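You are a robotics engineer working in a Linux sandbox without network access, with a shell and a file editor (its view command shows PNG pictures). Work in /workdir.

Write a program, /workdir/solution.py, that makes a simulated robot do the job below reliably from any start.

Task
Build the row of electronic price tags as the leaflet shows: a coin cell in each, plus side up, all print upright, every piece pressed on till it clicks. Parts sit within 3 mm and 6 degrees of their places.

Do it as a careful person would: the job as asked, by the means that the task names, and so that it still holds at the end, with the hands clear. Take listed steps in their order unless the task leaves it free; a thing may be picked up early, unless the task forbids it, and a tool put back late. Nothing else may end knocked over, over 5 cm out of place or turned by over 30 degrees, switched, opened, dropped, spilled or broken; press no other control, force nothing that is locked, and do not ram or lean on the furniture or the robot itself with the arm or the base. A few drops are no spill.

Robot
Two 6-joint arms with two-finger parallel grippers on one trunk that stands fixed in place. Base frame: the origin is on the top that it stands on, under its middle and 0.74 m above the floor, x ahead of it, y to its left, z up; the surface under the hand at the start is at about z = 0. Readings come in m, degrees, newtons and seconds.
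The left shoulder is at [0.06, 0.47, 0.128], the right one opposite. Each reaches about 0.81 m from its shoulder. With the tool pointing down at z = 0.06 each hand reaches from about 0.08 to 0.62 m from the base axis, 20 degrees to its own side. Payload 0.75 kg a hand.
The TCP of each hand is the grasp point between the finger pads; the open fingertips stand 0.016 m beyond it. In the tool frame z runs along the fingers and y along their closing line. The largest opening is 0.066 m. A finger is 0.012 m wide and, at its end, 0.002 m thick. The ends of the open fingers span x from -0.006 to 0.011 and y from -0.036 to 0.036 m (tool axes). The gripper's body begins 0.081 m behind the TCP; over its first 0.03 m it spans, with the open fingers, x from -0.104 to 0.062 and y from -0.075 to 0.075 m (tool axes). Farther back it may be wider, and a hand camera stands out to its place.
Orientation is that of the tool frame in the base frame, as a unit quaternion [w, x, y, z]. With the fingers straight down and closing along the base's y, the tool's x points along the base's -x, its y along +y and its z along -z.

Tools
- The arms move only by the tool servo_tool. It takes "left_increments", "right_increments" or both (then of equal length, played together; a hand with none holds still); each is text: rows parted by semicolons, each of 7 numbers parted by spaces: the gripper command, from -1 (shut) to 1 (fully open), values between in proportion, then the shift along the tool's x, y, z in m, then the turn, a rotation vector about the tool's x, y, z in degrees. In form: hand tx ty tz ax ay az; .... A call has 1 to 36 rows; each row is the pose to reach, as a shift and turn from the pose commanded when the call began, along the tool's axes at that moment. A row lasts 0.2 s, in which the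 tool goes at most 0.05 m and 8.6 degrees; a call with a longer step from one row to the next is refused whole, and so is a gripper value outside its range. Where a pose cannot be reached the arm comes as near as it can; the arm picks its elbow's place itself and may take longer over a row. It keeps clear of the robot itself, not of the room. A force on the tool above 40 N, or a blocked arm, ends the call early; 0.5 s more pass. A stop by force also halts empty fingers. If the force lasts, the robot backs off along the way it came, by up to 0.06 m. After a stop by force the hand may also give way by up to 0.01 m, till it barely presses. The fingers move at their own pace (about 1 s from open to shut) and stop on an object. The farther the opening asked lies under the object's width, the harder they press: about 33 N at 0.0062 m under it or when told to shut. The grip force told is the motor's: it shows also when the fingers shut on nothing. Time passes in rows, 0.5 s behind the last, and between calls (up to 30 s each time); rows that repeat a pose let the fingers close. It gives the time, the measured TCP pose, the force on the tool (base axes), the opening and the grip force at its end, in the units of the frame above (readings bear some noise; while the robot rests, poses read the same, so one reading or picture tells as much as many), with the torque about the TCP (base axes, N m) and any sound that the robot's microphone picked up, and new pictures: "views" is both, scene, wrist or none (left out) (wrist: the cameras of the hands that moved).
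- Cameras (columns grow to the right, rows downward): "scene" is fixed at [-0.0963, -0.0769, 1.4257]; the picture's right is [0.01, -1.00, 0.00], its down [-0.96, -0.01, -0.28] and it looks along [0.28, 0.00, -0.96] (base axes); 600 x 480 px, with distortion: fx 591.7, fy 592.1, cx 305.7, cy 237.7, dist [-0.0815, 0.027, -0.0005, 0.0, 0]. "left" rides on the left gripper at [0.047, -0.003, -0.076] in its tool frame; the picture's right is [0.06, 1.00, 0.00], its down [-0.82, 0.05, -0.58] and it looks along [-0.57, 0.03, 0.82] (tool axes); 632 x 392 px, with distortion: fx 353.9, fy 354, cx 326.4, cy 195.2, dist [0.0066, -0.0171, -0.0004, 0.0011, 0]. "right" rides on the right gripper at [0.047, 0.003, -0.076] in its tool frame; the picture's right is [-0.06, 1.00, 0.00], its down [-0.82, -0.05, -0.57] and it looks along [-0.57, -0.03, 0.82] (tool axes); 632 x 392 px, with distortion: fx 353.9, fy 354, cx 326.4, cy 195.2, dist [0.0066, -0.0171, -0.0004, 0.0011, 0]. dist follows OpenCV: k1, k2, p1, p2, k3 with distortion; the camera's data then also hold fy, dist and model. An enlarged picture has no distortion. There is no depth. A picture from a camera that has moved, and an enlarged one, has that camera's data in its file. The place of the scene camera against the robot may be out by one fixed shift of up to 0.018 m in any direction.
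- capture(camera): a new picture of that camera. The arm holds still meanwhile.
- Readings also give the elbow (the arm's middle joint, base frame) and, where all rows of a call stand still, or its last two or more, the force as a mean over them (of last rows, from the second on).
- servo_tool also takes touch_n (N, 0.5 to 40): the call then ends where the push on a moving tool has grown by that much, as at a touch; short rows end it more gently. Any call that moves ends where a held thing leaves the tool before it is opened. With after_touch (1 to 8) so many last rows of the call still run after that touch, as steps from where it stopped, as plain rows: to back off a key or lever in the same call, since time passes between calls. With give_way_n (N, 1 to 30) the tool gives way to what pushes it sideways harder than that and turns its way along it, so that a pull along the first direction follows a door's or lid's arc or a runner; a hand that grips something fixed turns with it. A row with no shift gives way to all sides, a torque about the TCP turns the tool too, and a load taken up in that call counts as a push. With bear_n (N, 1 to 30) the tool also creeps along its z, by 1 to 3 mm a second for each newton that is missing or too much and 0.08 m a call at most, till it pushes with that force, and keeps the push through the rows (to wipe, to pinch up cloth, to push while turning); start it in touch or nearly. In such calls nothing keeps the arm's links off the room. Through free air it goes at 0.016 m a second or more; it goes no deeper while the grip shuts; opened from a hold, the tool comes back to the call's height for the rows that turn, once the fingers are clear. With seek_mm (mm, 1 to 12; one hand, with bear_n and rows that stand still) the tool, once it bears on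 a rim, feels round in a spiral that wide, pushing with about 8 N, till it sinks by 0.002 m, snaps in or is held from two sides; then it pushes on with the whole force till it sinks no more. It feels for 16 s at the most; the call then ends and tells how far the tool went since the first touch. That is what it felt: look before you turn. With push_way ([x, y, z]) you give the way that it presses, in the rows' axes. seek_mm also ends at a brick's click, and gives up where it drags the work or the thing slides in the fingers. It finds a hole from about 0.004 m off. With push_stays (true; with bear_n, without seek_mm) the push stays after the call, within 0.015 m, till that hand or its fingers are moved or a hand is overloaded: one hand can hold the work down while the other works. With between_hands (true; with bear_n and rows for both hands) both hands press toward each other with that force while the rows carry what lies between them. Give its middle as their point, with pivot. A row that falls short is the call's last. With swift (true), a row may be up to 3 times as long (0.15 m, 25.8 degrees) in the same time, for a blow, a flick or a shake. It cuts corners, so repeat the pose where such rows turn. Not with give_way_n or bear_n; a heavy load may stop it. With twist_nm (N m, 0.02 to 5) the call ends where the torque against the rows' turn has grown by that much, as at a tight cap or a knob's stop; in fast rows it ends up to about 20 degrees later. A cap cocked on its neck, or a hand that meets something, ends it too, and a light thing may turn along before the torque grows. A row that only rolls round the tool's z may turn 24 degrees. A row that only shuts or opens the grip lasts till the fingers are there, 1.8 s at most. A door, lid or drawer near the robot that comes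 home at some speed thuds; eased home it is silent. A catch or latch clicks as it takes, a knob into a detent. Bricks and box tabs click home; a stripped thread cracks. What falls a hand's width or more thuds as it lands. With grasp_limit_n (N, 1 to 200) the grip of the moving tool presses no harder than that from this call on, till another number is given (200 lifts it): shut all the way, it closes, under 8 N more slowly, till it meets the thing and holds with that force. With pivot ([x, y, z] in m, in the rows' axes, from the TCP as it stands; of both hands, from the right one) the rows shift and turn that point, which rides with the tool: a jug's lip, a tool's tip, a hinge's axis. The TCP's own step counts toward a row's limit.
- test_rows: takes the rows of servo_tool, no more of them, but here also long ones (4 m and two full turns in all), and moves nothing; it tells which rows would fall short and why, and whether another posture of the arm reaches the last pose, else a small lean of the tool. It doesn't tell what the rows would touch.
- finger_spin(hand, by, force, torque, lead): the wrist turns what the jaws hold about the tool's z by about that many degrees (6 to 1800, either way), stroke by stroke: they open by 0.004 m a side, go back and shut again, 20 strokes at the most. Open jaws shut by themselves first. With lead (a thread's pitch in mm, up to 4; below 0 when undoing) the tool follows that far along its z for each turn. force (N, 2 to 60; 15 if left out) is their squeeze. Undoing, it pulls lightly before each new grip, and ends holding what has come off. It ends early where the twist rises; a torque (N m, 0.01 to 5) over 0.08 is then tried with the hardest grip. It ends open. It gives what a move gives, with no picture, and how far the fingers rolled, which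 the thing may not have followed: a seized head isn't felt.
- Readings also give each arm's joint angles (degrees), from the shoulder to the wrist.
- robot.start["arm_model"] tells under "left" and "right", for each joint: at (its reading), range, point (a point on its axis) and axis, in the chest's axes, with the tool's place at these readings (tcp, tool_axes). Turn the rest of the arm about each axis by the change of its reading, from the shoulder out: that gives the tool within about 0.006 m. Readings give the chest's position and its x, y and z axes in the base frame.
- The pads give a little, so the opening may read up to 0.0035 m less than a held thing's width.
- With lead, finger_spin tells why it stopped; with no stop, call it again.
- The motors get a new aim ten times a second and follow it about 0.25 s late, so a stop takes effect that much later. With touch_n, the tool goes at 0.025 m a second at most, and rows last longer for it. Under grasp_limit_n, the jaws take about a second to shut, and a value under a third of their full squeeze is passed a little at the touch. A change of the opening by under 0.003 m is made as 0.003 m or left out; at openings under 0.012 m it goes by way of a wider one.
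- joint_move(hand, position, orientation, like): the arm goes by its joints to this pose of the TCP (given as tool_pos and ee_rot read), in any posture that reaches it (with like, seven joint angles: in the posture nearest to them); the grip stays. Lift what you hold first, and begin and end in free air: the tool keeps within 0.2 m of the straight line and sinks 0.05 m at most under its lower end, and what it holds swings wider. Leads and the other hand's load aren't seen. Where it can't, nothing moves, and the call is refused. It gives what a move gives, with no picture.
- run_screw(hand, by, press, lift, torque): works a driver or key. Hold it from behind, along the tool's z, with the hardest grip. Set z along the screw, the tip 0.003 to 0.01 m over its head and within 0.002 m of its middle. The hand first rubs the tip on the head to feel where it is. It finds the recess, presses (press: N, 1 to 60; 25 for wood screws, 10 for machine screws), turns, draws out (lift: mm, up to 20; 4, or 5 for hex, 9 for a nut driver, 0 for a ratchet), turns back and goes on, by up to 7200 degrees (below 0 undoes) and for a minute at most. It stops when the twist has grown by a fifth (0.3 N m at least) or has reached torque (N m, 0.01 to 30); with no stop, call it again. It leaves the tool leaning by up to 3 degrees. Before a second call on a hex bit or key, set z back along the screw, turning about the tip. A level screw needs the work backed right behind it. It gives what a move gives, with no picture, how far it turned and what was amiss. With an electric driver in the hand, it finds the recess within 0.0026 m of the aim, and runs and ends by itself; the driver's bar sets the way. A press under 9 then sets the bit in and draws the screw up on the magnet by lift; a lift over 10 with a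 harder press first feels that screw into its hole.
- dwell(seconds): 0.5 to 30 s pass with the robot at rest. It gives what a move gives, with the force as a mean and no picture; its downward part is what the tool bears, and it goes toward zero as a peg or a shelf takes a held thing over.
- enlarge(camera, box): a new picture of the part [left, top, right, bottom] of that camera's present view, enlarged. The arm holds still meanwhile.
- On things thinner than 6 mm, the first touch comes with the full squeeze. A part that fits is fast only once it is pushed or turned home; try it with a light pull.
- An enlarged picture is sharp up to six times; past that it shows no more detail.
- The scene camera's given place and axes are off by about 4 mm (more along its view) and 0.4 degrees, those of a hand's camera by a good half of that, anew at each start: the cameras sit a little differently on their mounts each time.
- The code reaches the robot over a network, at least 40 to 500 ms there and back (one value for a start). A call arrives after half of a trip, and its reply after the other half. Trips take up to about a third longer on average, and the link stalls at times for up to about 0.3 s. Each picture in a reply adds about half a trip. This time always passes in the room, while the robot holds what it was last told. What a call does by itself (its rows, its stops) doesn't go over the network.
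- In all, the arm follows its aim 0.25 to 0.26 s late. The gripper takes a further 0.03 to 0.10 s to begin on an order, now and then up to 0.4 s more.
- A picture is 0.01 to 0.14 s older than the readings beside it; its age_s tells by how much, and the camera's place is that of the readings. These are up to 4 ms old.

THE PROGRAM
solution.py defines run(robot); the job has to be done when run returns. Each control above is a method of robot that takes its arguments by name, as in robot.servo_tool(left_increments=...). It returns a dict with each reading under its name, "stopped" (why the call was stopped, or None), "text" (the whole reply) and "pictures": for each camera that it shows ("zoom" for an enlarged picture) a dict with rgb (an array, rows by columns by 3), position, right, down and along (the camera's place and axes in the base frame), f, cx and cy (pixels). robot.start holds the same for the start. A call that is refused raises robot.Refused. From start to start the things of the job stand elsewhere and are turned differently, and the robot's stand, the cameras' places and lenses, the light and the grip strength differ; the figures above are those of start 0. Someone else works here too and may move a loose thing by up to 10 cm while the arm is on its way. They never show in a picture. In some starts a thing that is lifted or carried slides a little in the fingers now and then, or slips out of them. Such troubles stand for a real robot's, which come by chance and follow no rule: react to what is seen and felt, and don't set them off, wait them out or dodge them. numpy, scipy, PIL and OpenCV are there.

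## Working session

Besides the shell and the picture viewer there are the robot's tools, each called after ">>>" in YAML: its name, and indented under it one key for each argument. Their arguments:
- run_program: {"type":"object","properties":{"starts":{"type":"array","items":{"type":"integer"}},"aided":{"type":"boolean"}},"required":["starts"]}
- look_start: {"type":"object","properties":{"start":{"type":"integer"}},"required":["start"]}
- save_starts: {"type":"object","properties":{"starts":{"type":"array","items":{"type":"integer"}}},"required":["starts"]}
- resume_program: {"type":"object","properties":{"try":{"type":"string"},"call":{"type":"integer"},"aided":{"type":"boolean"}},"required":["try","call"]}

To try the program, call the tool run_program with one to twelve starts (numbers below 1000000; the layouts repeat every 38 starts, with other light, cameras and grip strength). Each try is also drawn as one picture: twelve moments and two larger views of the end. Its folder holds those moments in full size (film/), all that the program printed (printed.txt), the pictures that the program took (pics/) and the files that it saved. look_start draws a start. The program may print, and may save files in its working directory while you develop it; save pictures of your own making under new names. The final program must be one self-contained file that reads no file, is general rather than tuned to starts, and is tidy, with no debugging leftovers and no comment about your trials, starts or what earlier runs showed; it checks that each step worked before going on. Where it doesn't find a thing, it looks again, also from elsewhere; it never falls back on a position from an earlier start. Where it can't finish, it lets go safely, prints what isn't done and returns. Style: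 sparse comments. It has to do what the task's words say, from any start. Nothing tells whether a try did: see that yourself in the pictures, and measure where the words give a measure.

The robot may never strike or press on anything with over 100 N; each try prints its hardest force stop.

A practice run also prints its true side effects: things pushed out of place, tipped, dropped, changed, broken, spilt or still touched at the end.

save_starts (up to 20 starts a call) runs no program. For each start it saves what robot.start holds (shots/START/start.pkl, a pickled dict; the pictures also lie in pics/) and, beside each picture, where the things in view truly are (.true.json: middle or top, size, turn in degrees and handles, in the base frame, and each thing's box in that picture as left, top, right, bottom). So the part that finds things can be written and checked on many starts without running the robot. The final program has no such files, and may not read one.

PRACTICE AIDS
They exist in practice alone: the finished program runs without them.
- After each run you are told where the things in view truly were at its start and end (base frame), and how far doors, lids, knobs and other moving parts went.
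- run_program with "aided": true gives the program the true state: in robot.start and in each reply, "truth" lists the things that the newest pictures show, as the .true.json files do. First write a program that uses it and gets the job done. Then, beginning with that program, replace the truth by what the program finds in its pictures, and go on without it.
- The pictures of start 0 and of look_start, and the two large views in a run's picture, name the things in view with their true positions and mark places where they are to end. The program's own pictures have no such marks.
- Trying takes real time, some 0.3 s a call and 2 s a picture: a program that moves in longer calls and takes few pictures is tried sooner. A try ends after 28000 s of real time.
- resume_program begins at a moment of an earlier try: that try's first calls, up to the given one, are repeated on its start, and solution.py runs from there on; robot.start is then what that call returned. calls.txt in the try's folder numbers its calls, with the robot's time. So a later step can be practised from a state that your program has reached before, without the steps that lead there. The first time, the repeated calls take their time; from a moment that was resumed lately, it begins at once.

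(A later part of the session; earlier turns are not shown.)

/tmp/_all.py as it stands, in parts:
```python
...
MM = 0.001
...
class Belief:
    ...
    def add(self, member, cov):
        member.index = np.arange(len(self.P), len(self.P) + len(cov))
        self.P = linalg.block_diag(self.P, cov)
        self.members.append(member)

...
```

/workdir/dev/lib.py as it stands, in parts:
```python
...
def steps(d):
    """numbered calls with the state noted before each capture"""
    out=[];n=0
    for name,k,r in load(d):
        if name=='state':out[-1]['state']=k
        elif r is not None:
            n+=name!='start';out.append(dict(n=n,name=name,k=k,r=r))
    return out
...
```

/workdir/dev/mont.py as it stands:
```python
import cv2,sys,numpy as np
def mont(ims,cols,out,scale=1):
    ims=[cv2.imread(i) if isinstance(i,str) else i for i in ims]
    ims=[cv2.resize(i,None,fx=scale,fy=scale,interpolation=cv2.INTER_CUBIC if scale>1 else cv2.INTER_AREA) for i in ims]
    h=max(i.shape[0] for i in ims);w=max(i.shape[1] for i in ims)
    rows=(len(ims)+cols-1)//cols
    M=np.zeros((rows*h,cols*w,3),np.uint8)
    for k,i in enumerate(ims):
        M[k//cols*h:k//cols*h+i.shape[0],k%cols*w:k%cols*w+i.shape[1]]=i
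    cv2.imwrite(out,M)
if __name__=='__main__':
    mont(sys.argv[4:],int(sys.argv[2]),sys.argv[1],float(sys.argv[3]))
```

View /workdir/dev/m.png

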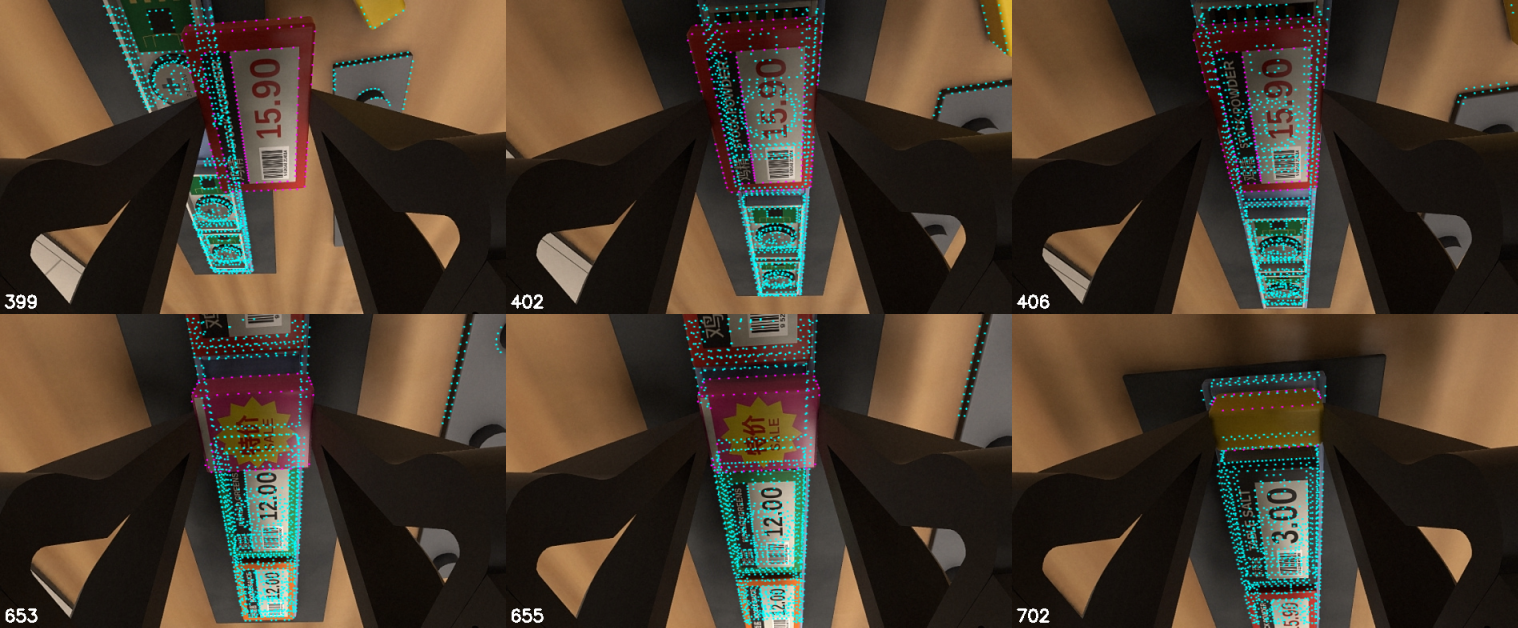

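```bash
cd /workdir/dev; cat > drag.py <<'EOF'
from lib import *
for d in sys.argv[1:]:
    last=None;o=[];prev=[]
    for s in steps('/workdir/runs/'+d):
        for t in s['r'].get('truth',[]):
            if t['name']=='tag rail':
                p=np.r_[np.array(t['centre'][:2])/MM,t['yaw']]
                if last is not None and abs(p-last)[:2].max()>1.5:o.append('%d:%s'%(s['n'],(p-last).round().astype(int)))
                last=p
    print(d,*o)
EOF
python3 drag.py 021_start0 021_start24 020_start0 019_start0; python3 - <<'EOF'
from lib import *
S=steps('/workdir/runs/021_start0')
for s in S:
    if 654<=s['n']<=657 or 405<=s['n']<=413:
        r=s['r']
        if 'right_tool_pos' in r:print(s['n'],r['right_tool_pos'],r['right_force'],r.get('right_mean force'))
seen=set()
for s in S:
    for t in s['r'].get('truth',[]):
        if t['name'] in('cell stand','coin cell','rubber mat','tag rail') and t['name'] not in seen:seen.add(t['name']);print({k:v for k,v in t.items() if k in('name','centre','size','foot_top_z')})
EOF
grep -h -B1 "down" ../runs/021*/log.txt ../runs/020_start0/log.txt | grep "miss cell" | awk '{$2="";$3="";print}' | sed 's/  */ /g' | cut -c1-90 | head -12
```

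```text
021_start0 510:[0 2 0] 554:[2 0 0] 657:[ 0 -7  0] 669:[ 0 -2  0]
021_start24 197:[ 1 -2  0]
020_start0
019_start0 797:[0 2 1]
405 [0.3765, -0.1118, 0.0411] [-4.1, -4.3, -0.2] None
407 [0.3774, -0.1106, 0.0395] [-4.1, -3.1, 1.4] None
408 [0.3778, -0.1103, 0.0391] [4.6, 4.7, 8.7] [3.68, 3.88, 8.36]
410 [0.3775, -0.1111, 0.0383] [2.7, 4.7, 15.8] [2.62, 5.39, 15.61]
411 [0.3773, -0.1115, 0.0377] [2.2, 4.4, 21.6] [1.32, 4.68, 20.95]
412 [0.3772, -0.1119, 0.0375] [1.5, 5.3, 25.7] [1.81, 5.32, 25.65]
413 [0.3771, -0.1125, 0.0373] [-0.5, 4.7, 28.7] [-0.39, 3.74, 28.53]
654 [0.3777, -0.0556, 0.0421] [-5.8, -7.2, -0.6] None
656 [0.38, -0.057, 0.0341] [-2.7, -3.6, -0.2] None
657 [0.3801, -0.0576, 0.0336] [2.0, 2.5, 6.6] [2.02, 2.56, 6.54]
{'name': 'tag rail', 'centre': [0.383, -0.052, 0.007], 'size': [0.398, 0.045, 0.007], 'foot_top_z': [0.003, 0.01]}
{'name': 'coin cell', 'centre': [0.261, 0.078, 0.016], 'size': [0.024, 0.024, 0.005], 'foot_top_z': [0.013, 0.018]}
237 miss cell [ 0.7 -0.7 0.7 0. 0.6 0.1] True True true 0.0 -1.4 1 yaw 1 tilt 1
270 miss cell [ 0.5 -1. -1.1 -0.1 -0.3 0.3] True True true 0.0 -0.4 0 yaw 0 tilt 1
275 miss cell [ 0.5 -1.2 -0. -0.3 0.1 0. ] True True true 1.1 -1.6 1 yaw 0 tilt 0
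306 miss cell [ 0.2 0.4 0.2 -0.2 -0.2 -0.2] True True true -0.0 0.4 0 yaw 0 tilt 0
346 miss cell [-0.4 0. -0.9 0.1 -0. 0.2] True True true -1.0 0.3 0 yaw 0 tilt 1
243 miss cell [ 0.4 -1. -0.3 0.3 -0.2 0.1] True True true -0.2 -0.3 0 yaw -1 tilt 3
270 miss cell [-0.2 -0.5 -1.3 -0. -0. 0. ] True True true -0.2 -0.3 0 yaw -1 tilt 0
300 miss cell [-0.1 0.5 0.3 -0.4 0. -0. ] True True true 0.1 1.5 0 yaw 0 tilt 0
231 miss cell [-0.1 0.2 1.6 -0.2 -0.3 -0.1] True True true -0.4 0.2 1 yaw -1 tilt 4
236 miss cell [-0.1 0.4 2.7 -0.7 0. -0.1] True True true -0.3 -0.8 0 yaw 0 tilt 6
241 miss cell [ 1.3 1.3 4.4 0.4 -0.2 -0.6] True True true 1.6 0.3 2 yaw 0 tilt 4
246 miss cell [-1. 0.9 3.2 0.5 0.4 0.1] True True true -0.3 -0.8 0 yaw 0 tilt 8
```

```bash
cd /workdir; ls; wc -l src/*.py; ls dev; cat dev/build.sh
```

```text
__pycache__
dev
pics
runs
shots
solution.py
src
start0
  101 src/a_base.py
  118 src/b_models.py
  217 src/c_fit.py
   98 src/d_belief.py
  201 src/e_arm.py
   88 src/f_room.py
  107 src/g_find.py
  212 src/h_eyes.py
  362 src/i_job.py
 1504 total
_e.py
a2.py
a3.py
a4.py
build.sh
cal.py
cal2.py
cal3.py
cal4.py
drag.py
e1.py
e2.py
e3.py
e4.py
ins.sh
karm.py
kin.py
lg.sh
lib.py
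log.py
m.png
m2.png
mock.py
mont.py
mv.py
pv.py
rec.py
rect.py
rp.py
sm.py
sub.py
sv.py
t1.py
t10.py
t11.py
t12.py
t13.py
t14.py
t15.py
t16.py
t17.py
t18.py
t2.py
t3.py
t4.py
t5.py
t6.py
t7.py
t8.py
t9.py
tab.py
tab2.py
x1.py
x2.py
x3.py
x4.py
x5.py
x6.py
x7.py
x8.py
xlib.py
#!/bin/bash
# build.sh [extra dev files]: concatenates src into solution.py
cd /workdir; cat src/[a-z]_*.py "$@" > solution.py; python3 -m py_compile solution.py && wc -l solution.py
```

```bash
cd /workdir; cat src/a_base.py src/b_models.py src/c_fit.py
```

```text
"""Builds the row of electronic price tags with two arms and their hand cameras."""
import cv2
import numpy as np
from scipy import linalg, ndimage, special
from scipy.spatial.transform import Rotation

MM = 0.001
DEG = np.pi / 180
EX, EY, EZ = np.eye(3)
RNG = np.random.default_rng(0)
norm = np.linalg.norm


# ---------------------------------------------------------------- poses

def rot(v):
    return Rotation.from_rotvec(v).as_matrix()


def rotvec(R):
    return Rotation.from_matrix(R[:3, :3]).as_rotvec()


def rz(a):
    c, s = np.cos(a), np.sin(a)
    return np.array([[c, -s, 0], [s, c, 0], [0, 0, 1]])


def ry(a):
    c, s = np.cos(a), np.sin(a)
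    return np.array([[c, 0, s], [0, 1, 0], [-s, 0, c]])


def pose(p=(0, 0, 0), R=None):
    T = np.eye(4)
    T[:3, 3] = p
    if R is not None:
        T[:3, :3] = R
    return T


def flat(x, y, z=0.0, yaw=0.0):
    return pose((x, y, z), rz(yaw))


def inv(T):
    return pose(-T[:3, :3].T @ T[:3, 3], T[:3, :3].T)


def apply(T, P):
    return np.asarray(P) @ T[:3, :3].T + T[:3, 3]


def twist(x):
    return pose(x[:3], rot(x[3:]))


def offset(A, B):
    """Shift and turn from A to B in A's axes."""
    D = inv(A) @ B
    return np.r_[D[:3, 3], rotvec(D)]


def adjoint(T):
    """Maps a small motion in T's own axes to one in the outer axes."""
    A = np.zeros((6, 6))
    A[:3, :3] = A[3:, 3:] = T[:3, :3]
    A[:3, 3:] = np.cross(T[:3, 3], T[:3, :3].T).T
    return A


def raised(T, dz):
    return pose(EZ * dz) @ T


def yaw_of(T):
    return np.arctan2(T[1, 0], T[0, 0])


def tilt_of(T):
    return np.arccos(np.clip(T[2, 2], -1, 1))


HALF_TURN = flat(0, 0, 0, np.pi)


def first(items):
    return items[0]


def wrap(a):
    return (a + np.pi) % (2 * np.pi) - np.pi


def spread(xy, z, tilt, yaw):
    """Covariance of a pose from deviations in mm and degrees."""
    return np.diag([xy * MM, xy * MM, z * MM, tilt * DEG, tilt * DEG, yaw * DEG]) ** 2


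def grid(xs, ys, z=0.0):
    return np.stack(np.meshgrid(xs, ys, z, indexing="ij"), -1)[:, :, 0]


# ---------------------------------------------------------------- shapes of the parts
# Part frame: origin under the middle, x to the row's right, y to the print's top. Sizes in mm.

COLOUR = {k: np.array(v, float) for k, v in dict(
    wood=(180, 130, 82), mat=(60, 60, 57), stand=(88, 86, 82), paper=(215, 203, 185),
    rib=(140, 150, 182), floor=(118, 127, 156), white=(200, 192, 172), tray=(172, 164, 148),
    ring=(50, 48, 48), board=(38, 108, 52), chip=(38, 34, 32), gold=(215, 175, 75),
    screen=(185, 183, 163), header=(58, 56, 54), plus=(88, 86, 82), pink=(210, 70, 128),
    yellow=(220, 184, 48), orange=(215, 108, 42), green=(52, 135, 66), red=(180, 42, 36),
    black=(52, 51, 50), post=(34, 33, 32), star=(215, 150, 50), steel=(-1, -0.95, -0.87)).items()}
SHINES = (55, 190)  # steel mirrors the room: its colour is a negative share of either of these
SIDE_SHADE = 0.62


def box(x0, x1, y0, y1, z0, z1, colour):
    return np.array([x0, y0, z0]) * MM, np.array([x1, y1, z1]) * MM, None, colour


def tube(x, inner, outer, z0, z1, colour):
    return box(x - outer, x + outer, -outer, outer, z0, z1, colour)[:2] + (inner * MM, colour)


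def frame(hx, hy, wall, z0, z1, colour):
    return [box(-hx, hx, hy - wall, hy, z0, z1, colour), box(-hx, hx, -hy, wall - hy, z0, z1, colour),
            box(-hx, wall - hx, -hy, hy, z0, z1, colour), box(hx - wall, hx, -hy, hy, z0, z1, colour)]


class Shape:
    """Upright boxes and tubes, with points along their edges; blurs only add colour."""

    def __init__(self, solids, blurs=()):
        edges = [e for s in solids for e in self.edges_of(*s[:3])]
        self.solids = solids = [*solids, *blurs]
        self.lo = np.array([s[0] for s in solids])
        self.hi = np.array([s[1] for s in solids])
        self.colours = np.array([COLOUR[s[3]] for s in solids])
        self.size = self.hi.max(0) - self.lo.min(0)
        self.corners = np.array([(-1, -1, 0), (1, -1, 0), (1, 1, 0), (-1, 1, 0)]) * self.size / 2
        self.points = np.vstack([e[0] for e in edges])
        self.tangents = np.vstack([e[1] for e in edges])

    @staticmethod
    def edges_of(lo, hi, inner):
        levels = (lo[2], hi[2]) if hi[2] - lo[2] > 1.2 * MM else (hi[2],)
        if inner is not None:
            a = np.arange(48) * np.pi / 24
            c, s, mid = np.cos(a), np.sin(a), (lo + hi) / 2
            for r in filter(None, (inner, (hi[0] - lo[0]) / 2)):
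                for z in levels:
                    yield np.c_[mid[0] + r * c, mid[1] + r * s, z + 0 * a], np.c_[-s, c, 0 * a]
            return
        for k in range(3):
            n = int((hi[k] - lo[k]) / (1.7 * MM))
            if n < (4 if k == 2 else 2):
                continue
            along = np.linspace(lo[k], hi[k], n + 2)[1:-1]
            ends = [(lo[0], hi[0]), (lo[1], hi[1]), levels]
            ends[k] = (0,)
            for corner in [(x, y, z) for x in ends[0] for y in ends[1] for z in ends[2]]:
                t = np.eye(3)[k]
                yield corner + along[:, None] * t, np.tile(t, (n, 1))

    def cast(self, origin, rays):
        """Distance and colour of each ray's first hit; inf where it misses."""
        rays = np.where(np.abs(rays) < 1e-9, 1e-9, rays)
        best, colour = np.full(len(rays), np.inf), np.zeros((len(rays), 3))
        recip = 1 / rays.T
        for (lo, hi, inner, _), tint in zip(self.solids, self.colours):
            a, b = (lo - origin)[:, None] * recip, (hi - origin)[:, None] * recip
            near, far = np.minimum(a, b), np.maximum(a, b)
            enter, leave = near.max(0), far.min(0)
            if inner is not None:
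                o, d2 = (origin - (lo + hi) / 2)[:2], (rays[:, :2] ** 2).sum(1)
                mid = -(rays[:, :2] @ o) / d2
                miss2 = o @ o - mid ** 2 * d2
                half, hole = (np.sqrt(np.maximum(r * r - miss2, 0) / d2) for r in ((hi[0] - lo[0]) / 2, inner))
                enter, leave = np.maximum(near[2], mid - half), np.minimum(far[2], mid + half)
                enter = np.where(np.abs(enter - mid) < hole, mid + hole, enter)
            hit = (enter < leave) & (enter > 0) & (enter < best)
            best[hit] = enter[hit]
            colour[hit] = tint * np.where(enter[hit] > near[2][hit], SIDE_SHADE, 1.0)[:, None]
        return best, colour


RAIL_FLOOR, CELL_SEAT, FRONT_SEAT, RING_X, STAND_PLATE, STAND_TOP = 4.0, 3.0, 9.0, -12.0, 4.0, 13.0
TAG_X, STOP_X, CELL_X = (-135.0, -57.0, 57.0, 135.0), (-185.0, 185.0), (-75.0, -25.0, 25.0, 75.0)
RIB_X = [side * x for x in (18, 96, 174, 196) for side in (-1, 1)]
FRONTS = ("orange", "green", "red", "black")
SHAPES = {
    "rail": Shape([box(-198.6, 198.6, -22.1, 22.1, 0, 3.65, "floor"),
                   box(-198.6, 198.6, 20.2, 22.5, 3.65, 6.3, "rib"), box(-198.6, 198.6, -22.5, -20.2, 3.65, 6.3, "rib")]
                  + [box(x - 2.1, x + 2.1, -20.2, 20.2, 3.65, 6, "rib") for x in RIB_X]),
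    "back": Shape(frame(36, 19, 2, 0, 10.75, "white")
                  + [box(-34, 34, -17, 17, 0, 2, "tray"), tube(RING_X, 12.9, 15.05, 2, 5.6, "ring"),
                     tube(RING_X, 0, 12.91, 2, 3, "white"), box(-19, -5, -2.45, 2.45, 2.5, 3.1, "gold"),
                     box(5.35, 33.45, -15.1, 15.1, 2, 3.8, "board"), box(13.6, 24.15, -5.35, 4.9, 3.8, 3.9, "chip")]),
    "cell": Shape([tube(0, 0, 12.2, 0.4, 4.8, "steel"),
                   box(-4.8, 4.8, 1.8, 4.5, 4.8, 5, "plus"), box(-1.35, 1.35, -1.7, 8, 4.8, 5, "plus")]),
    "stand": Shape([box(-100, 100, -20, 20, 0, STAND_PLATE, "stand")] + [tube(x, 0, 8.5, STAND_PLATE, STAND_TOP, "post") for x in CELL_X]),
    "flag": Shape([box(-15, 15, -19.1, 19.1, 0, 15.5, "pink"), box(-14.3, 14.3, 15.5, 18.1, 15.5, 15.6, "white")],
                  [tube(0, 0, 10.5, 15.5, 15.6, "star")]),
    "stop": Shape([box(-7.65, 7.65, -18.85, 18.85, 0, 15.3, "yellow")]),
    **{colour: Shape([box(-35.95, 35.95, -18.85, 18.85, 2, 8.5, colour), box(-33.2, 33.2, -16.2, 16.2, 0, 2, colour),
                      box(-30.1, 30.1, -14.6, 5.75, 8.2, 8.6, "screen"), box(-30.1, 30.1, 5.75, 14.55, 8.2, 8.6, "header")])
       for colour in FRONTS},
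}


def family(kind):
    return FRONTS if kind in FRONTS else (kind,)


def from_above(shape, P):
    """Heights and colours of the shape over these points; the height is -inf beside it."""
    far, colour = shape.cast(EZ * 100, P - EZ * 100)
    return 100 - 100 * far, np.maximum(colour, -SHINES[1] * colour)


# ---------------------------------------------------------------- fitting shapes to a picture

TIP = np.array([0.003, 0, 0.016])
# One finger's outline in the tool frame, y counted from its pad.
FINGER = np.array([[-13, 0, -52], [-1.9, 0, 16], [8.3, 0, 16], [8.5, 2, 16], [13.7, 24.7, -19.5],
                   [17, 26, -19.5], [17, 90, -19.5], [-13, 90, -52]]) * MM


def finger_outlines(gap):
    return [(FINGER + EY * gap / 2) * (1, side, 1) for side in (1, -1)]


class View:
    """A hand camera's picture. Poses in it are in the tool frame."""

    def __init__(self, picture, mount, gap):
        self.rgb = picture["rgb"].astype(np.float32)
        self.f = np.array([picture["f"], picture.get("fy", picture["f"])])
        self.centre = np.array([picture["cx"], picture["cy"]])
        self.dist = np.array(picture.get("dist", np.zeros(5)), float)
        self.gap = gap
        self.sharp = cv2.GaussianBlur(self.rgb, (0, 0), 0.7)
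        self.soft = cv2.GaussianBlur(self.rgb, (0, 0), 2.5)
        self.set_mount(mount)

    def set_mount(self, mount):
        self.mount, self.to_camera = mount, inv(mount)
        hidden = np.zeros(self.rgb.shape[:2], np.uint8)
        for outline in finger_outlines(self.gap):
            Q = apply(self.to_camera, outline)
            cv2.fillPoly(hidden, [np.int32(Q[:, :2] / Q[:, 2:] * self.f + self.centre)], 1)
        hidden[[0, -1]] = hidden[:, [0, -1]] = 1
        self.clear = cv2.distanceTransform(1 - hidden, cv2.DIST_L2, 3)

    def project(self, P):
        Q = apply(self.to_camera, P)
        z = np.maximum(Q[..., 2], 1e-3)
        x, y = np.clip(Q[..., 0] / z, -1.5, 1.5), np.clip(Q[..., 1] / z, -1.5, 1.5)
        k1, k2, p1, p2, k3 = self.dist
        r2 = x * x + y * y
        k = 1 + r2 * (k1 + r2 * (k2 + r2 * k3))
        return np.stack([x * k + 2 * p1 * x * y + p2 * (r2 + 2 * x * x),
                         y * k + p1 * (r2 + 2 * y * y) + 2 * p2 * x * y], -1) * self.f + self.centre

    @staticmethod
    def read(image, uv):
        return cv2.remap(image, uv.astype(np.float32), None, cv2.INTER_LINEAR)

    def sees(self, uv, margin=4):
        u = np.clip(uv[..., 0], 0, self.clear.shape[1] - 1).astype(int)
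        v = np.clip(uv[..., 1], 0, self.clear.shape[0] - 1).astype(int)
        return self.clear[v, u] > margin


def contrast(a, b):
    return 2 * (a - b) / (a + b + 16)


def visible_edges(view, shape, T, others=()):
    """Edge points that show, with the colour steps expected across them over wood and over the mat."""
    P, t = apply(T, shape.points), shape.tangents @ T[:3, :3].T
    eye = view.mount[:3, 3]
    keep = view.sees(view.project(P)) & (norm(P - eye, axis=1) < 0.55)
    P, t, index = P[keep], t[keep], np.flatnonzero(keep)
    far = norm(P - eye, axis=1)
    ray = (P - eye) / far[:, None]
    across = np.cross(ray, t)
    length = norm(across, axis=1)
    across /= np.maximum(length, 1e-9)[:, None]
    rays = np.vstack([ray + across * px / view.f[0] for px in (0.05, -0.05, 1.5, -1.5)])
    depth, colour = shape.cast(apply(inv(T), eye), rays @ T[:3, :3])
    depth, colour = depth.reshape(4, -1), colour.reshape(4, -1, 3)
    keep = (np.abs(depth[:2].min(0) - far) < 0.5 * MM) & (length > 0.3)
    keep &= (np.abs(colour[0] - colour[1]).sum(1) > 0.5) & (RNG.random(len(far)) < length * 0.16 / far + 0.15)
    P, index, across, ray, far = P[keep], index[keep], across[keep], ray[keep], far[keep]
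    depth, colour, keep = depth[2:, keep], colour[2:, keep], np.ones(len(P), bool)
    rays = np.vstack([ray + across * px / view.f[0] for px in (1.5, -1.5, 4, -4)])
    for other, To in others:
        hit, tint = other.cast(apply(inv(To), eye), rays @ To[:3, :3])
        hit, tint = hit.reshape(4, -1), tint.reshape(4, -1, 3)
        keep &= hit[2:].min(0) > far - 2.5 * MM
        colour, depth = np.where((hit[:2] < depth)[..., None], tint[:2], colour), np.minimum(depth, hit[:2])
    steps = []
    for ground in ("wood", "mat"):
        for shine in SHINES if (colour < 0).any() else SHINES[:1]:
            sides = np.where(np.isinf(depth)[..., None], COLOUR[ground] * 0.85, np.maximum(colour, -shine * colour))
            steps.append(contrast(sides[0], sides[1]))
    steps = np.stack(steps, 1)
    keep &= norm(steps, axis=2).max(1) > 0.15
    return shape.points[index[keep]], shape.tangents[index[keep]], across[keep] @ T[:3, :3], steps[keep]


class Edges:
    """How well the picture shows each expected edge, at offsets along the edge's normal."""

    def __init__(self, view, T, points, tangents, across, steps, reach):
        P, R = apply(T, points), T[:3, :3]
        self.uv = uv = view.project(P)
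        moves = np.stack([view.project(P + R[:, k] * 1e-5) - uv for k in range(3)], -1) / 1e-5
        along = np.einsum("nik,nk->ni", moves, tangents)
        along /= norm(along, axis=1)[:, None]
        normal = np.c_[-along[:, 1], along[:, 0]]
        pull = np.einsum("ni,nik->nk", normal, moves)
        sign = np.sign((pull * across).sum(1))[:, None]
        self.normal, pull = normal * sign, pull * sign
        self.J = np.c_[pull, np.cross(points, pull)]
        self.reach = reach
        grid = uv[:, None] + np.arange(-reach - 1, reach + 2)[:, None] * self.normal[:, None]
        line = sum(view.read(view.sharp, grid + k * along[:, None]) for k in (-2, 0, 2)) / 3
        slope = line[:, 2:] - line[:, :-2]
        level = view.read(view.soft, grid[:, 1:-1]) + 8
        size = norm(steps, axis=2) + 1e-6
        way = steps / size[..., None]
        step = slope / level
        match = np.einsum("nkc,ngc->nkg", step, way)
        stray = np.sqrt(np.maximum((step ** 2).sum(2)[..., None] - match ** 2, 0))
        score = np.clip(match - 0.6 * stray, 0, None) / (0.18 * size[:, None] + 0.03)
        ground = score.argmax(2)[..., None]
        self.score = np.tanh(score.max(2)) * view.sees(grid[:, 1:-1], 3)
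        self.raw = np.take_along_axis(np.einsum("nkc,ngc->nkg", slope, way), ground, 2)[..., 0]

    def peaks(self):
        a, b, c = self.raw[:, :-2], self.raw[:, 1:-1], self.raw[:, 2:]
        is_peak = (b > a) & (b >= c)
        place = np.arange(1 - self.reach, self.reach) + 0.5 * (c - a) / np.where(is_peak, 2 * b - a - c, np.inf)
        return place, self.score[:, 1:-1] * is_peak

    def search(self, root):
        """The best small motion by ever narrower random draws; root is the prior's square root."""
        A, rows = self.J @ root, np.arange(len(self.J))
        drawn, width = np.zeros((1, 6)), np.eye(6) * 1.2
        for count, blur in ((1500, 0.16), (700, 0.1), (500, 0.06), (400, 0.04), (300, 0.02)):
            table = ndimage.maximum_filter1d(self.score, 1 + 2 * int(blur * self.reach), axis=1)
            table = ndimage.gaussian_filter1d(table, 0.7 + blur * self.reach / 2, axis=1)
            table[:, [0, -1]] = 0
            x = np.vstack([drawn, drawn[RNG.integers(len(drawn), size=count)] + RNG.normal(size=(count, 6)) @ width])
            k = np.clip(np.rint(x @ A.T).astype(int) + self.reach, 0, 2 * self.reach)
            value = table[rows, k].mean(1) - 0.004 * (x ** 2).sum(1)
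            drawn = x[np.argsort(-value)[:20]]
            width = np.linalg.cholesky(np.linalg.inv(A.T @ A / len(A) / (blur * self.reach / 2.5) ** 2 + 4 * np.eye(6))).T
        return root @ drawn[0]

    def refine(self, prior, mean):
        place, weight = self.peaks()
        x = np.zeros(6)
        for sigma in (2.2, 1.6, 1.2, 0.9, 0.8, 0.7):
            near = weight * np.exp(-0.5 * ((place - (self.J @ x)[:, None]) / sigma) ** 2)
            total = near.sum(1) + 1e-9
            w = total / (total + 0.15) / 2.0
            info, pull = self.J.T @ (self.J * w[:, None]), self.J.T @ (w * (near * place).sum(1) / total)
            x = np.linalg.solve(info + prior, pull + prior @ mean)
        self.found = (weight * (np.abs(place - (self.J @ x)[:, None]) < 1.5)).max(1) > 0.25
        return x, info, pull - info @ x


class Fit:
    """Pose of a shape in a view, near a guess of known covariance."""

    def __init__(self, view, shape, guess, cov, others=()):
        root, prior = np.linalg.cholesky(cov), np.linalg.inv(cov)
        self.T, self.quality, self.count = guess, 0.0, 0
        for stage in range(4):
            if stage < 3:
                seen = visible_edges(view, shape, self.T, others)
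            if len(seen[0]) < 12:
                self.quality = 0.0
                return
            if stage == 0:
                few = [a[::1 + len(a) // 350] for a in seen]
                reach = 2.5 * norm(Edges(view, self.T, *few, 2).J @ root, axis=1).mean()
                x = Edges(view, self.T, *few, int(np.clip(reach, 8, 70))).search(root)
            else:
                self.edges = Edges(view, self.T, *seen, 7)
                x, info, pull = self.edges.refine(prior, offset(self.T, guess))
                self.quality, self.count = self.edges.found.mean(), len(seen[0])
            self.T = self.T @ twist(x)
        cov = np.linalg.inv(info + np.linalg.inv(spread(50, 50, 50, 50)))
        ray = seen[0].mean(0) - apply(inv(self.T), view.mount[:3, 3])
        # The errors along one long edge don't average out.
        self.rest, self.noise = cov @ pull, cov * max(1, shape.size.max() / 0.05) + spread(0.15, 0.15, 0.4, 0.15)
        self.noise[:3, :3] += np.outer(ray, ray) * (norm(ray) / view.f[0] / min(shape.size.max(), 0.07)) ** 2


def top_of(view, kind, G):
    """The colours seen at points all over a part's top, its own colours there, and which of them show."""
    shape = SHAPES[kind]
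    P = grid(*(np.linspace(-0.47, 0.47, n) * size for n, size in zip((30, 30), shape.size))).reshape(-1, 3)
    height, colours = from_above(shape, P)
    uv = view.project(apply(G, P + np.maximum(height, 0)[:, None] * EZ))
    return view.read(view.sharp, uv[None])[0], colours, view.sees(uv) & (height > 0)


def likeness(view, kind, G):
    seen, own, shown = top_of(view, kind, G)
    return np.corrcoef(seen[shown].ravel(), own[shown].ravel())[0, 1] if shown.mean() > 0.3 else 0.0


def uprightness(view, kind, G):
    """Above 0 if the part lies as G says, below 0 if it lies half a turn round."""
    seen, own, shown = top_of(view, kind, G)
    both = shown & shown[::-1]
    seen, own = (seen - seen[::-1])[both], (own - own[::-1])[both]
    return np.sum(seen * own) / (norm(seen) * norm(own) + 3e4)


def hue_errors(view, G):
    """How ill each front's colour, with any glare, explains the frame seen round a screen."""
    seen, own, shown = top_of(view, FRONTS[0], G)
    rim, screen = (seen[shown & (own == COLOUR[name]).all(1)] for name in (FRONTS[0], "screen"))
    if min(len(rim), len(screen)) < 25:
        return 0.0
    ratio = (np.median(rim, axis=0) + 1) / (np.percentile(screen, 75, axis=0) + 1)
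    glare = np.geomspace(25, 900, 24)[:, None] - 40
    errors = [ratio - (COLOUR[name] + glare) / (COLOUR["screen"] + glare) for name in FRONTS]
    return np.min(np.std(errors, axis=2) + 0.15 * np.abs(np.mean(errors, axis=2)), axis=1)
```

```bash
cd /workdir; cat src/d_belief.py src/e_arm.py src/f_room.py
```

```text
# ---------------------------------------------------------------- what is known of the things and the arms

class Belief:
    """One Kalman filter over the arms' own errors and the poses of all things."""

    def __init__(self):
        self.P, self.members = np.zeros((0, 0)), []

    def add(self, member, cov):
        member.index = np.arange(len(self.P), len(self.P) + len(cov))
        self.P = linalg.block_diag(self.P, cov)
        self.members.append(member)

    def rows(self, *blocks):
        H = np.zeros((6, len(self.P)))
        for index, block in blocks:
            H[:, index] += block
        return H

    def spread(self, H):
        return H @ self.P @ H.T

    def assign(self, index, H, noise):
        """The errors at index become H times all errors, plus noise."""
        cross = H @ self.P
        self.P[index], self.P[:, index] = cross, cross.T
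        self.P[np.ix_(index, index)] = cross @ H.T + noise

    def loosen(self, index, noise):
        self.P[np.ix_(index, index)] += noise

    def surprise(self, H, residual, noise):
        return residual @ np.linalg.solve(self.spread(H) + noise, residual)

    def update(self, H, residual, noise):
        cross = self.P @ H.T
        gain = np.linalg.solve(H @ cross + noise, cross.T).T
        self.P -= gain @ cross.T
        self.P = (self.P + self.P.T) / 2
        step = gain @ residual
        for member in self.members:
            member.correct(step[member.index])


class Thing:
    """T is in the base frame, or in the frame of its carrier: an arm's tool or another thing."""

    def __init__(self, belief, kind, T, cov, carrier=None):
        self.belief, self.kind, self.shape, self.T, self.carrier = belief, kind, SHAPES[kind], T, carrier
        self.covered, self.seat, self.merit = False, None, 0.0
        self.upright, self.hues = 0.1, np.zeros(len(FRONTS))
        belief.add(self, cov)

    def correct(self, step):
        self.T = self.T @ twist(step)

    @property
    def pose(self):
        return self.T if self.carrier is None else self.carrier.pose @ self.T

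    def turn_round(self):
        self.T, self.upright = self.T @ HALF_TURN, -self.upright
        self.belief.assign(self.index, self.belief.rows((self.index, adjoint(HALF_TURN))), 0)

    def recognise(self, view, G):
        """Adds a view's say on its colour and on which way up its print lies."""
        weight = min(1, 0.15 / norm(G[:3, 3] - view.mount[:3, 3]))
        self.upright += weight * uprightness(view, self.kind, G)
        if self.kind in FRONTS:
            self.hues += weight * hue_errors(view, G)
            self.kind = FRONTS[self.hues.argmin()]
            self.shape = SHAPES[self.kind]

    def settle(self):
        if self.upright < 0:
            self.turn_round()

    def near(self, point, distance):
        return norm(np.maximum(np.abs(apply(inv(self.pose), point)) - self.shape.size / 2, 0)[:2]) < distance

    def slopes(self):
        H = self.belief.rows((self.index, np.eye(6)))
        return H if self.carrier is None else H + adjoint(inv(self.T)) @ self.carrier.slopes()

    def seen_from(self, other):
        G = inv(other.pose) @ self.pose
        return G, self.slopes() - adjoint(inv(G)) @ other.slopes()

    def hand_over(self, carrier, noise):
        self.T, H = (self.pose, self.slopes()) if carrier is None else self.seen_from(carrier)
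        self.carrier = carrier
        self.belief.assign(self.index, H, noise)

    def reset(self, T, cov, carrier=None):
        self.T, self.carrier = T, carrier
        self.belief.assign(self.index, self.belief.rows(), cov)


# ---------------------------------------------------------------- the arms

PAD_END = 0.0015  # the pads touch this much sooner than the nominal fingertips


class Mishap(Exception):
    """A step went wrong, and the job may go on once the arm is free."""


class Linkage:
    LOW = np.array([-170, -100, 16, -170, -100, -172]) * DEG
    HIGH = np.array([170, 68, 175, 170, 123, 172]) * DEG

    def __init__(self, start, hand):
        model = start["arm_model"][hand]
        points = np.array(model["point"] + [model["tcp"]])[[1, 3, 5, 7]]
        links = np.diff(points, axis=0)
        self.shoulder = points[0] + start["chest position"]
        self.upper, self.fore, self.hand = norm(links, axis=1)
        self.crank = np.arctan2(np.cross(EZ, links[0]) @ model["axis"][1], links[0, 2]) - model["at"][1] * DEG

    def chain(self, q):
        """Tool pose, and a point and the direction of each joint's axis."""
        waist = rz(q[0])
        forearm = waist @ ry(q[1] + q[2])
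        rolled = forearm @ rz(q[3])
        R = rolled @ ry(q[4]) @ rz(q[5])
        elbow = self.shoulder + waist @ ry(q[1] + self.crank)[:, 2] * self.upper
        wrist = elbow + forearm[:, 2] * self.fore
        return (pose(wrist + R[:, 2] * self.hand, R), np.array([self.shoulder] * 2 + [elbow] + [wrist] * 3),
                np.array([EZ, waist[:, 1], waist[:, 1], forearm[:, 2], rolled[:, 1], R[:, 2]]))

    def forward(self, q):
        return self.chain(q)[0]

    def jacobian(self, q):
        """Motion of the tool in its own axes for each joint."""
        T, points, axes = self.chain(q)
        return np.c_[np.cross(axes, T[:3, 3] - points) @ T[:3, :3], axes @ T[:3, :3]].T

    def inverse(self, T):
        w = T[:3, 3] - T[:3, 2] * self.hand - self.shoulder
        d, a, b = norm(w), self.upper, self.fore
        bend = np.arccos(np.clip((d * d - a * a - b * b) / (2 * a * b), -1, 1))
        lift = np.arctan2(np.hypot(w[0], w[1]), w[2]) - np.arctan2(b * np.sin(bend), a + b * np.cos(bend))
        waist = np.arctan2(w[1], w[0])
        W = (rz(waist) @ ry(lift + bend)).T @ T[:3, :3]
        return np.array([waist, lift - self.crank, bend + self.crank, np.arctan2(W[1, 2], W[0, 2]),
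                         np.arccos(np.clip(W[2, 2], -1, 1)), np.arctan2(W[2, 1], -W[2, 0])])

    def sweep(self, q0, q1):
        """Joint rows between two postures, with the TCP on an arc round the shoulder."""
        ends = [self.forward(q)[:3, 3] - self.shoulder for q in (q0, q1)]
        a, b = (np.array([np.arctan2(p[1], p[0]), np.hypot(p[0], p[1]), p[2]]) for p in ends)
        turn = norm(self.jacobian((q0 + q1) / 2)[3:] @ (q1 - q0))
        count = int(max(norm((b - a) * (max(a[1], b[1]), 1, 1)) / 0.036, turn / (7 * DEG))) + 1
        rows = []
        for t in np.linspace(0, 1, count + 1)[1:]:
            T, (turn, reach, height) = self.forward(q0 + (q1 - q0) * t), a + (b - a) * t
            T[:3, 3] = self.shoulder + rz(turn) @ (reach, 0, height)
            rows.append(self.inverse(T))
        return rows


class Arm:
    """Its errors are fixed joint offsets, play that changes as it moves, and the camera's seat."""
    OFFSET = np.array([1.0, 0.8, 0.8, 2.0, 1.5, 3.0]) * DEG
    PLAY = np.array([0.2, 0.2, 0.25, 0.3, 0.3, 0.3]) * DEG
    FRICTION = np.array([0.27, 0.7, 0.35, 0.12, 0.15, 0.22]) * DEG
    STIFFNESS = np.array([43, 265, 227, 14, 37, 10.0])

    def __init__(self, robot, hand, belief):
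        self.robot, self.hand, self.belief = robot, hand, belief
        self.side = 1 if hand == "left" else -1
        self.link = Linkage(robot.start, hand)
        self.offsets, self.play, self.q = np.zeros(6), np.zeros(6), None
        self.held, self.held_width, self.touching, self.astray = None, 0.0, False, True
        self.clicks = self.touches = 0
        picture = robot.start["pictures"][hand]
        axes = Rotation.from_matrix(np.c_[picture["right"], picture["down"], picture["along"]]).as_matrix()
        self.mount = pose(-EZ * PAD_END) @ inv(self.read_pose(robot.start)) @ pose(picture["position"], axes)
        seat = adjoint(self.mount) @ spread(1.5, 1.5, 0.2, 0.2) @ adjoint(self.mount).T
        belief.add(self, linalg.block_diag(np.diag(self.OFFSET ** 2), np.diag(self.PLAY ** 2), seat))
        self.note(robot.start)
        self.aim, self.grip = self.q, 1.0
        self.lag = np.array([self.FRICTION, -self.FRICTION]) + np.array([0, 0.2, 0.55, 0, -0.1, 0]) * DEG

    def correct(self, step):
        self.offsets, self.play = self.offsets + step[:6], self.play + step[6:12]
        self.mount = twist(step[12:]) @ self.mount

    @property
    def error(self):
        return self.offsets + self.play

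    @property
    def pose(self):
        return self.link.forward(self.q + self.error)

    def slopes(self):
        J = self.link.jacobian(self.q + self.error)
        return self.belief.rows((self.index[:6], J), (self.index[6:12], J))

    def read_pose(self, reply):
        turn = Rotation.from_quat(np.roll(reply[self.hand + "_ee_rot"], -1))
        return pose(reply[self.hand + "_tool_pos"], turn.as_matrix())

    def note(self, reply):
        q = self.link.inverse(self.read_pose(reply))
        if self.q is not None:
            moved = np.abs(q - self.q)
            keep = np.exp(-(moved + 0.05 * moved.sum()) / (12 * DEG))
            self.play = self.play * keep
            index = self.index[6:12]
            self.belief.assign(index, self.belief.rows((index, np.diag(keep))), np.diag(self.PLAY ** 2 * (1 - keep ** 2)))
        self.q, self.reply, self.gap = q, reply, reply[self.hand + "_finger_gap"]
        heard = " ".join(line for line in reply["text"].splitlines() if line.startswith("heard"))
        self.clicks += ("snap" in heard or "click" in heard) - ("pop" in heard)

    @property
    def slipped(self):
        return self.held is not None and self.gap < self.held_width * 0.7

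    def sync(self, lift):
        """Rises a little by a move after which the commanded pose is known."""
        T = raised(self.link.forward(self.q), lift)
        turn = np.roll(Rotation.from_matrix(T[:3, :3]).as_quat(), 1)
        self.note(self.robot.joint_move(hand=self.hand, position=T[:3, 3].tolist(), orientation=turn.tolist(),
                                        like=list(self.reply[self.hand + "_joint angles"])))
        self.aim, self.astray, self.touching = self.link.inverse(T), False, False

    def rows_for(self, aims):
        start = self.link.forward(self.aim)
        rows = [np.r_[self.grip, offset(start, self.link.forward(q)) / np.repeat([1, DEG], 3)] for q in aims]
        return {self.hand + "_increments": ";".join(" ".join(f"{v:.6f}" for v in row) for row in rows)}

    def servo(self, aims, grip=None, **options):
        """Plays rows of commanded joint angles; False if it was stopped."""
        self.grip = self.grip if grip is None else grip
        for first in range(0, len(aims), 36):
            chunk = aims[first:first + 36]
            self.note(self.robot.servo_tool(**self.rows_for(chunk), **options))
            self.aim = self.q if self.reply["stopped"] else chunk[-1]
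            if self.slipped or "out of reach" in self.reply["text"] or self.reply["stopped"] and not self.touching:
                self.astray = True
                raise Mishap("the part slipped" if self.slipped else "the arm was held up")
            if self.reply["stopped"]:
                return False
        return True

    def aim_for(self, q, way=0):
        """The command that brings the joints to q against weight and friction, moving that way."""
        reach = norm((self.link.chain(q)[1][3] - self.link.shoulder)[:2])
        return q - self.lag.mean(0) + way * (self.lag[0] - self.lag[1]) / 2 - np.eye(6)[1] * 1.9 * DEG * reach

    def follow(self, path, grip=None):
        """Moves along rows of joint readings."""
        aims, slack, way, before = [], self.q, np.zeros(6), self.q
        for q in path:
            slack = np.clip(slack, q - 0.1 * DEG, q + 0.1 * DEG)
            way = (q - slack) / (0.1 * DEG)
            aims.append(self.aim_for(q, way))
        if not self.servo(self.subdivided(aims + [aims[-1], self.aim_for(path[-1])]), grip):
            return False
        miss = np.clip(self.q - path[-1], -0.7 * DEG, 0.7 * DEG)
        if not self.touching:
            self.lag += 0.3 * miss * np.array([way < -0.9, way > 0.9]) * (np.abs(self.q - before) > 0.05 * DEG)
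        return True

    def push(self, q, force):
        """Leans on what lies under the tool with about this force (base axes), from the posture q."""
        torque = self.link.jacobian(q)[:3].T @ (self.link.forward(q)[:3, :3].T @ force)
        aim = self.aim_for(q, np.clip(torque, -1, 1)) + torque / self.STIFFNESS
        return self.servo(self.subdivided(list(np.linspace(self.aim, aim, 6)[1:]) + [aim] * 3))

    def set_gap(self, gap):
        return self.servo([self.aim], grip=float(np.clip(gap / 0.033 - 1, -1, 1)))

    def subdivided(self, aims):
        rows, last = [], self.aim
        for q in aims:
            step = offset(self.link.forward(last), self.link.forward(q))
            count = int(max(norm(step[:3]) / 0.045, norm(step[3:]) / (8 * DEG))) + 1
            rows += list(np.linspace(last, q, count + 1)[1:])
            last = q
        return rows

    def joints_for(self, T):
        return self.link.inverse(T) - self.error

    def straight(self, T, step=0.02, **options):
        start = self.pose
        change = offset(start, T)
        count = int(max(norm(change[:3]) / step, norm(change[3:]) / (5 * DEG))) + 1
        return self.follow([self.joints_for(start @ twist(change * t)) for t in np.linspace(0, 1, count + 1)[1:]], **options)

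    def view(self):
        reply = self.robot.capture(camera=self.hand)
        return View(reply["pictures"][self.hand], self.mount, self.gap)


# ---------------------------------------------------------------- keeping clear of the room

MAP_STEP = 0.003
MAP_X, MAP_Y = np.arange(-0.15, 0.72, MAP_STEP), np.arange(-0.75, 0.75, MAP_STEP)
BOARD_TOP, BOARD_SLOPE = 0.265, np.tan(18 * DEG)
# Balls round the gripper: centre in the tool frame, and radius.
GRIPPER = np.array([(x, y, z, r) for z in (-0.09, -0.12) for x, y, r in (
    (-0.094, 0.02, 0.01), (-0.094, -0.02, 0.01), (-0.06, 0, 0.025), (0.052, 0.02, 0.012), (0.052, -0.02, 0.012),
    (0, 0.06, 0.02), (0, -0.06, 0.02))] + [(0.005, y, -0.02, 0.01) for y in (-0.045, 0.045)] + [(0, 0, -0.16, 0.045)])
# The same for the robot's own guard, which keeps the gripper off the arm's base.
HULL = np.array([(x, side * y, z, r) for side in (1, -1) for x, y, z, r in (
    (1, 36, -30, 10), (17, 54, -70, 0), (-81, 31, -115, 1), (-95, 30, -154, 2), (45, 3, -83, 4), (44, 33, -118, 3),
    (-4, 46, -87, 18), (-12, 0, -151, 30))]) * MM


def cells_of(P):
    index = np.rint((P[..., :2] - (MAP_X[0], MAP_Y[0])) / MAP_STEP).astype(int)
    return np.clip(index[..., 0], 0, len(MAP_X) - 1), np.clip(index[..., 1], 0, len(MAP_Y) - 1)


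def paint(mask, thing, value):
    cv2.fillConvexPoly(mask.view(np.uint8), np.int32(cells_of(apply(thing.pose, thing.shape.corners)))[::-1].T.copy(), value)


class Room:
    """Boards that lean back behind the work, side walls, the mast and the arms' bases."""

    def __init__(self, shoulders):
        self.shoulders = shoulders
        self.front = np.full(len(MAP_Y), 0.36)
        self.sides = [shoulders[1][1] - 0.15, shoulders[0][1] + 0.15]
        self.bare = np.zeros((len(MAP_X), len(MAP_Y)), bool)

    def learn(self, wood, things):
        """The room reaches as far as the table's top and the things on it were seen."""
        labels = ndimage.label(ndimage.binary_opening(wood, iterations=2))[0]
        self.bare = labels == np.bincount(labels.ravel(), minlength=2)[1:].argmax() + 1
        table = self.bare.copy()
        for thing in things:
            paint(table, thing, 1)
        far = ndimage.maximum_filter1d((table * MAP_X[:, None]).max(0), 7)
        self.front = np.maximum(ndimage.minimum_filter1d(far, 21), 0.36)
        wide = MAP_Y[table.sum(0) > 20]
        self.sides = [np.min(wide - 0.01, initial=-0.6), np.max(wide + 0.01, initial=0.6)]

    def clearance(self, arm, q):
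        T, points, _ = arm.link.chain(q)
        shoulder, elbow, wrist = points[[0, 2, 3]]
        corner = shoulder + rz(q[0]) @ ry(q[1])[:, 2] * arm.link.upper * np.cos(arm.link.crank)
        x, y, z = np.vstack([apply(T, GRIPPER[:, :3]), wrist, (2 * wrist + elbow) / 3, corner]).T
        radius = np.r_[GRIPPER[:, 3], 0.045, 0.04, 0.04]
        board = np.maximum((np.interp(y, MAP_Y, self.front) + z * BOARD_SLOPE - x) * 0.95, z - BOARD_TOP)
        room = np.min([board, y - self.sides[0], self.sides[1] - y, np.hypot(x, y) - 0.025], axis=0) - radius
        hull = apply(T, HULL[:, :3])
        out = norm(hull[:, :2] - shoulder[:2], axis=1)
        base = (np.minimum(np.maximum(out - 0.127, hull[:, 2] - 0.086), out - 0.06) - HULL[:, 3]).min() - 0.007
        return min(room.min(), 1.5 * base, 4 * base, (z - radius)[:14].min() - 0.015)

    def ease(self, arm, T):
        """How well the tool can work at T: 0 at best, below -3 not at all."""
        q = arm.link.inverse(T)
        margin = np.minimum(q - arm.link.LOW, arm.link.HIGH - q).min()
        if margin < 7 * DEG or abs(q[3]) > 80 * DEG or abs(q[0]) > 120 * DEG:
            return -9.0
        return -max(0, 1 - self.clearance(arm, q) / 0.03) * 2 - max(0, 1 - (q[2] / DEG - 23) / 22)

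    def route(self, arm, goal):
        """Joint rows to the goal, by way of points nearer the base where the direct sweep is tight."""
        link, start, best = arm.link, arm.q + arm.error, None

        def drawn(q, by):
            T = link.forward(q)
            out = (T[:3, 3] - link.shoulder) * (1, 1, 0)
            T[:3, 3] += out * (np.clip(0.31, norm(out) - by, norm(out) + by) / norm(out) - 1)
            return link.inverse(T)

        enough = min(0.025, self.clearance(arm, start) - 0.002, self.clearance(arm, goal) - 0.002)
        for first, last in ((0, 0), (0.05, 0), (0, 0.05), (0.06, 0.06), (0.12, 0.03), (0.03, 0.12), (0.12, 0.12), (0.3, 0.3)):
            vias = [start] + [drawn(q, by) for q, by in ((start, first), (goal, last)) if by] + [goal]
            rows = [q for a, b in zip(vias, vias[1:]) for q in link.sweep(a, b)]
            room = min(self.clearance(arm, q) for q in rows)
            if best is None or room > best[0] + 0.002:
                best = room, rows
            if room > enough:
                break
        return [q - arm.error for q in best[1]]
```

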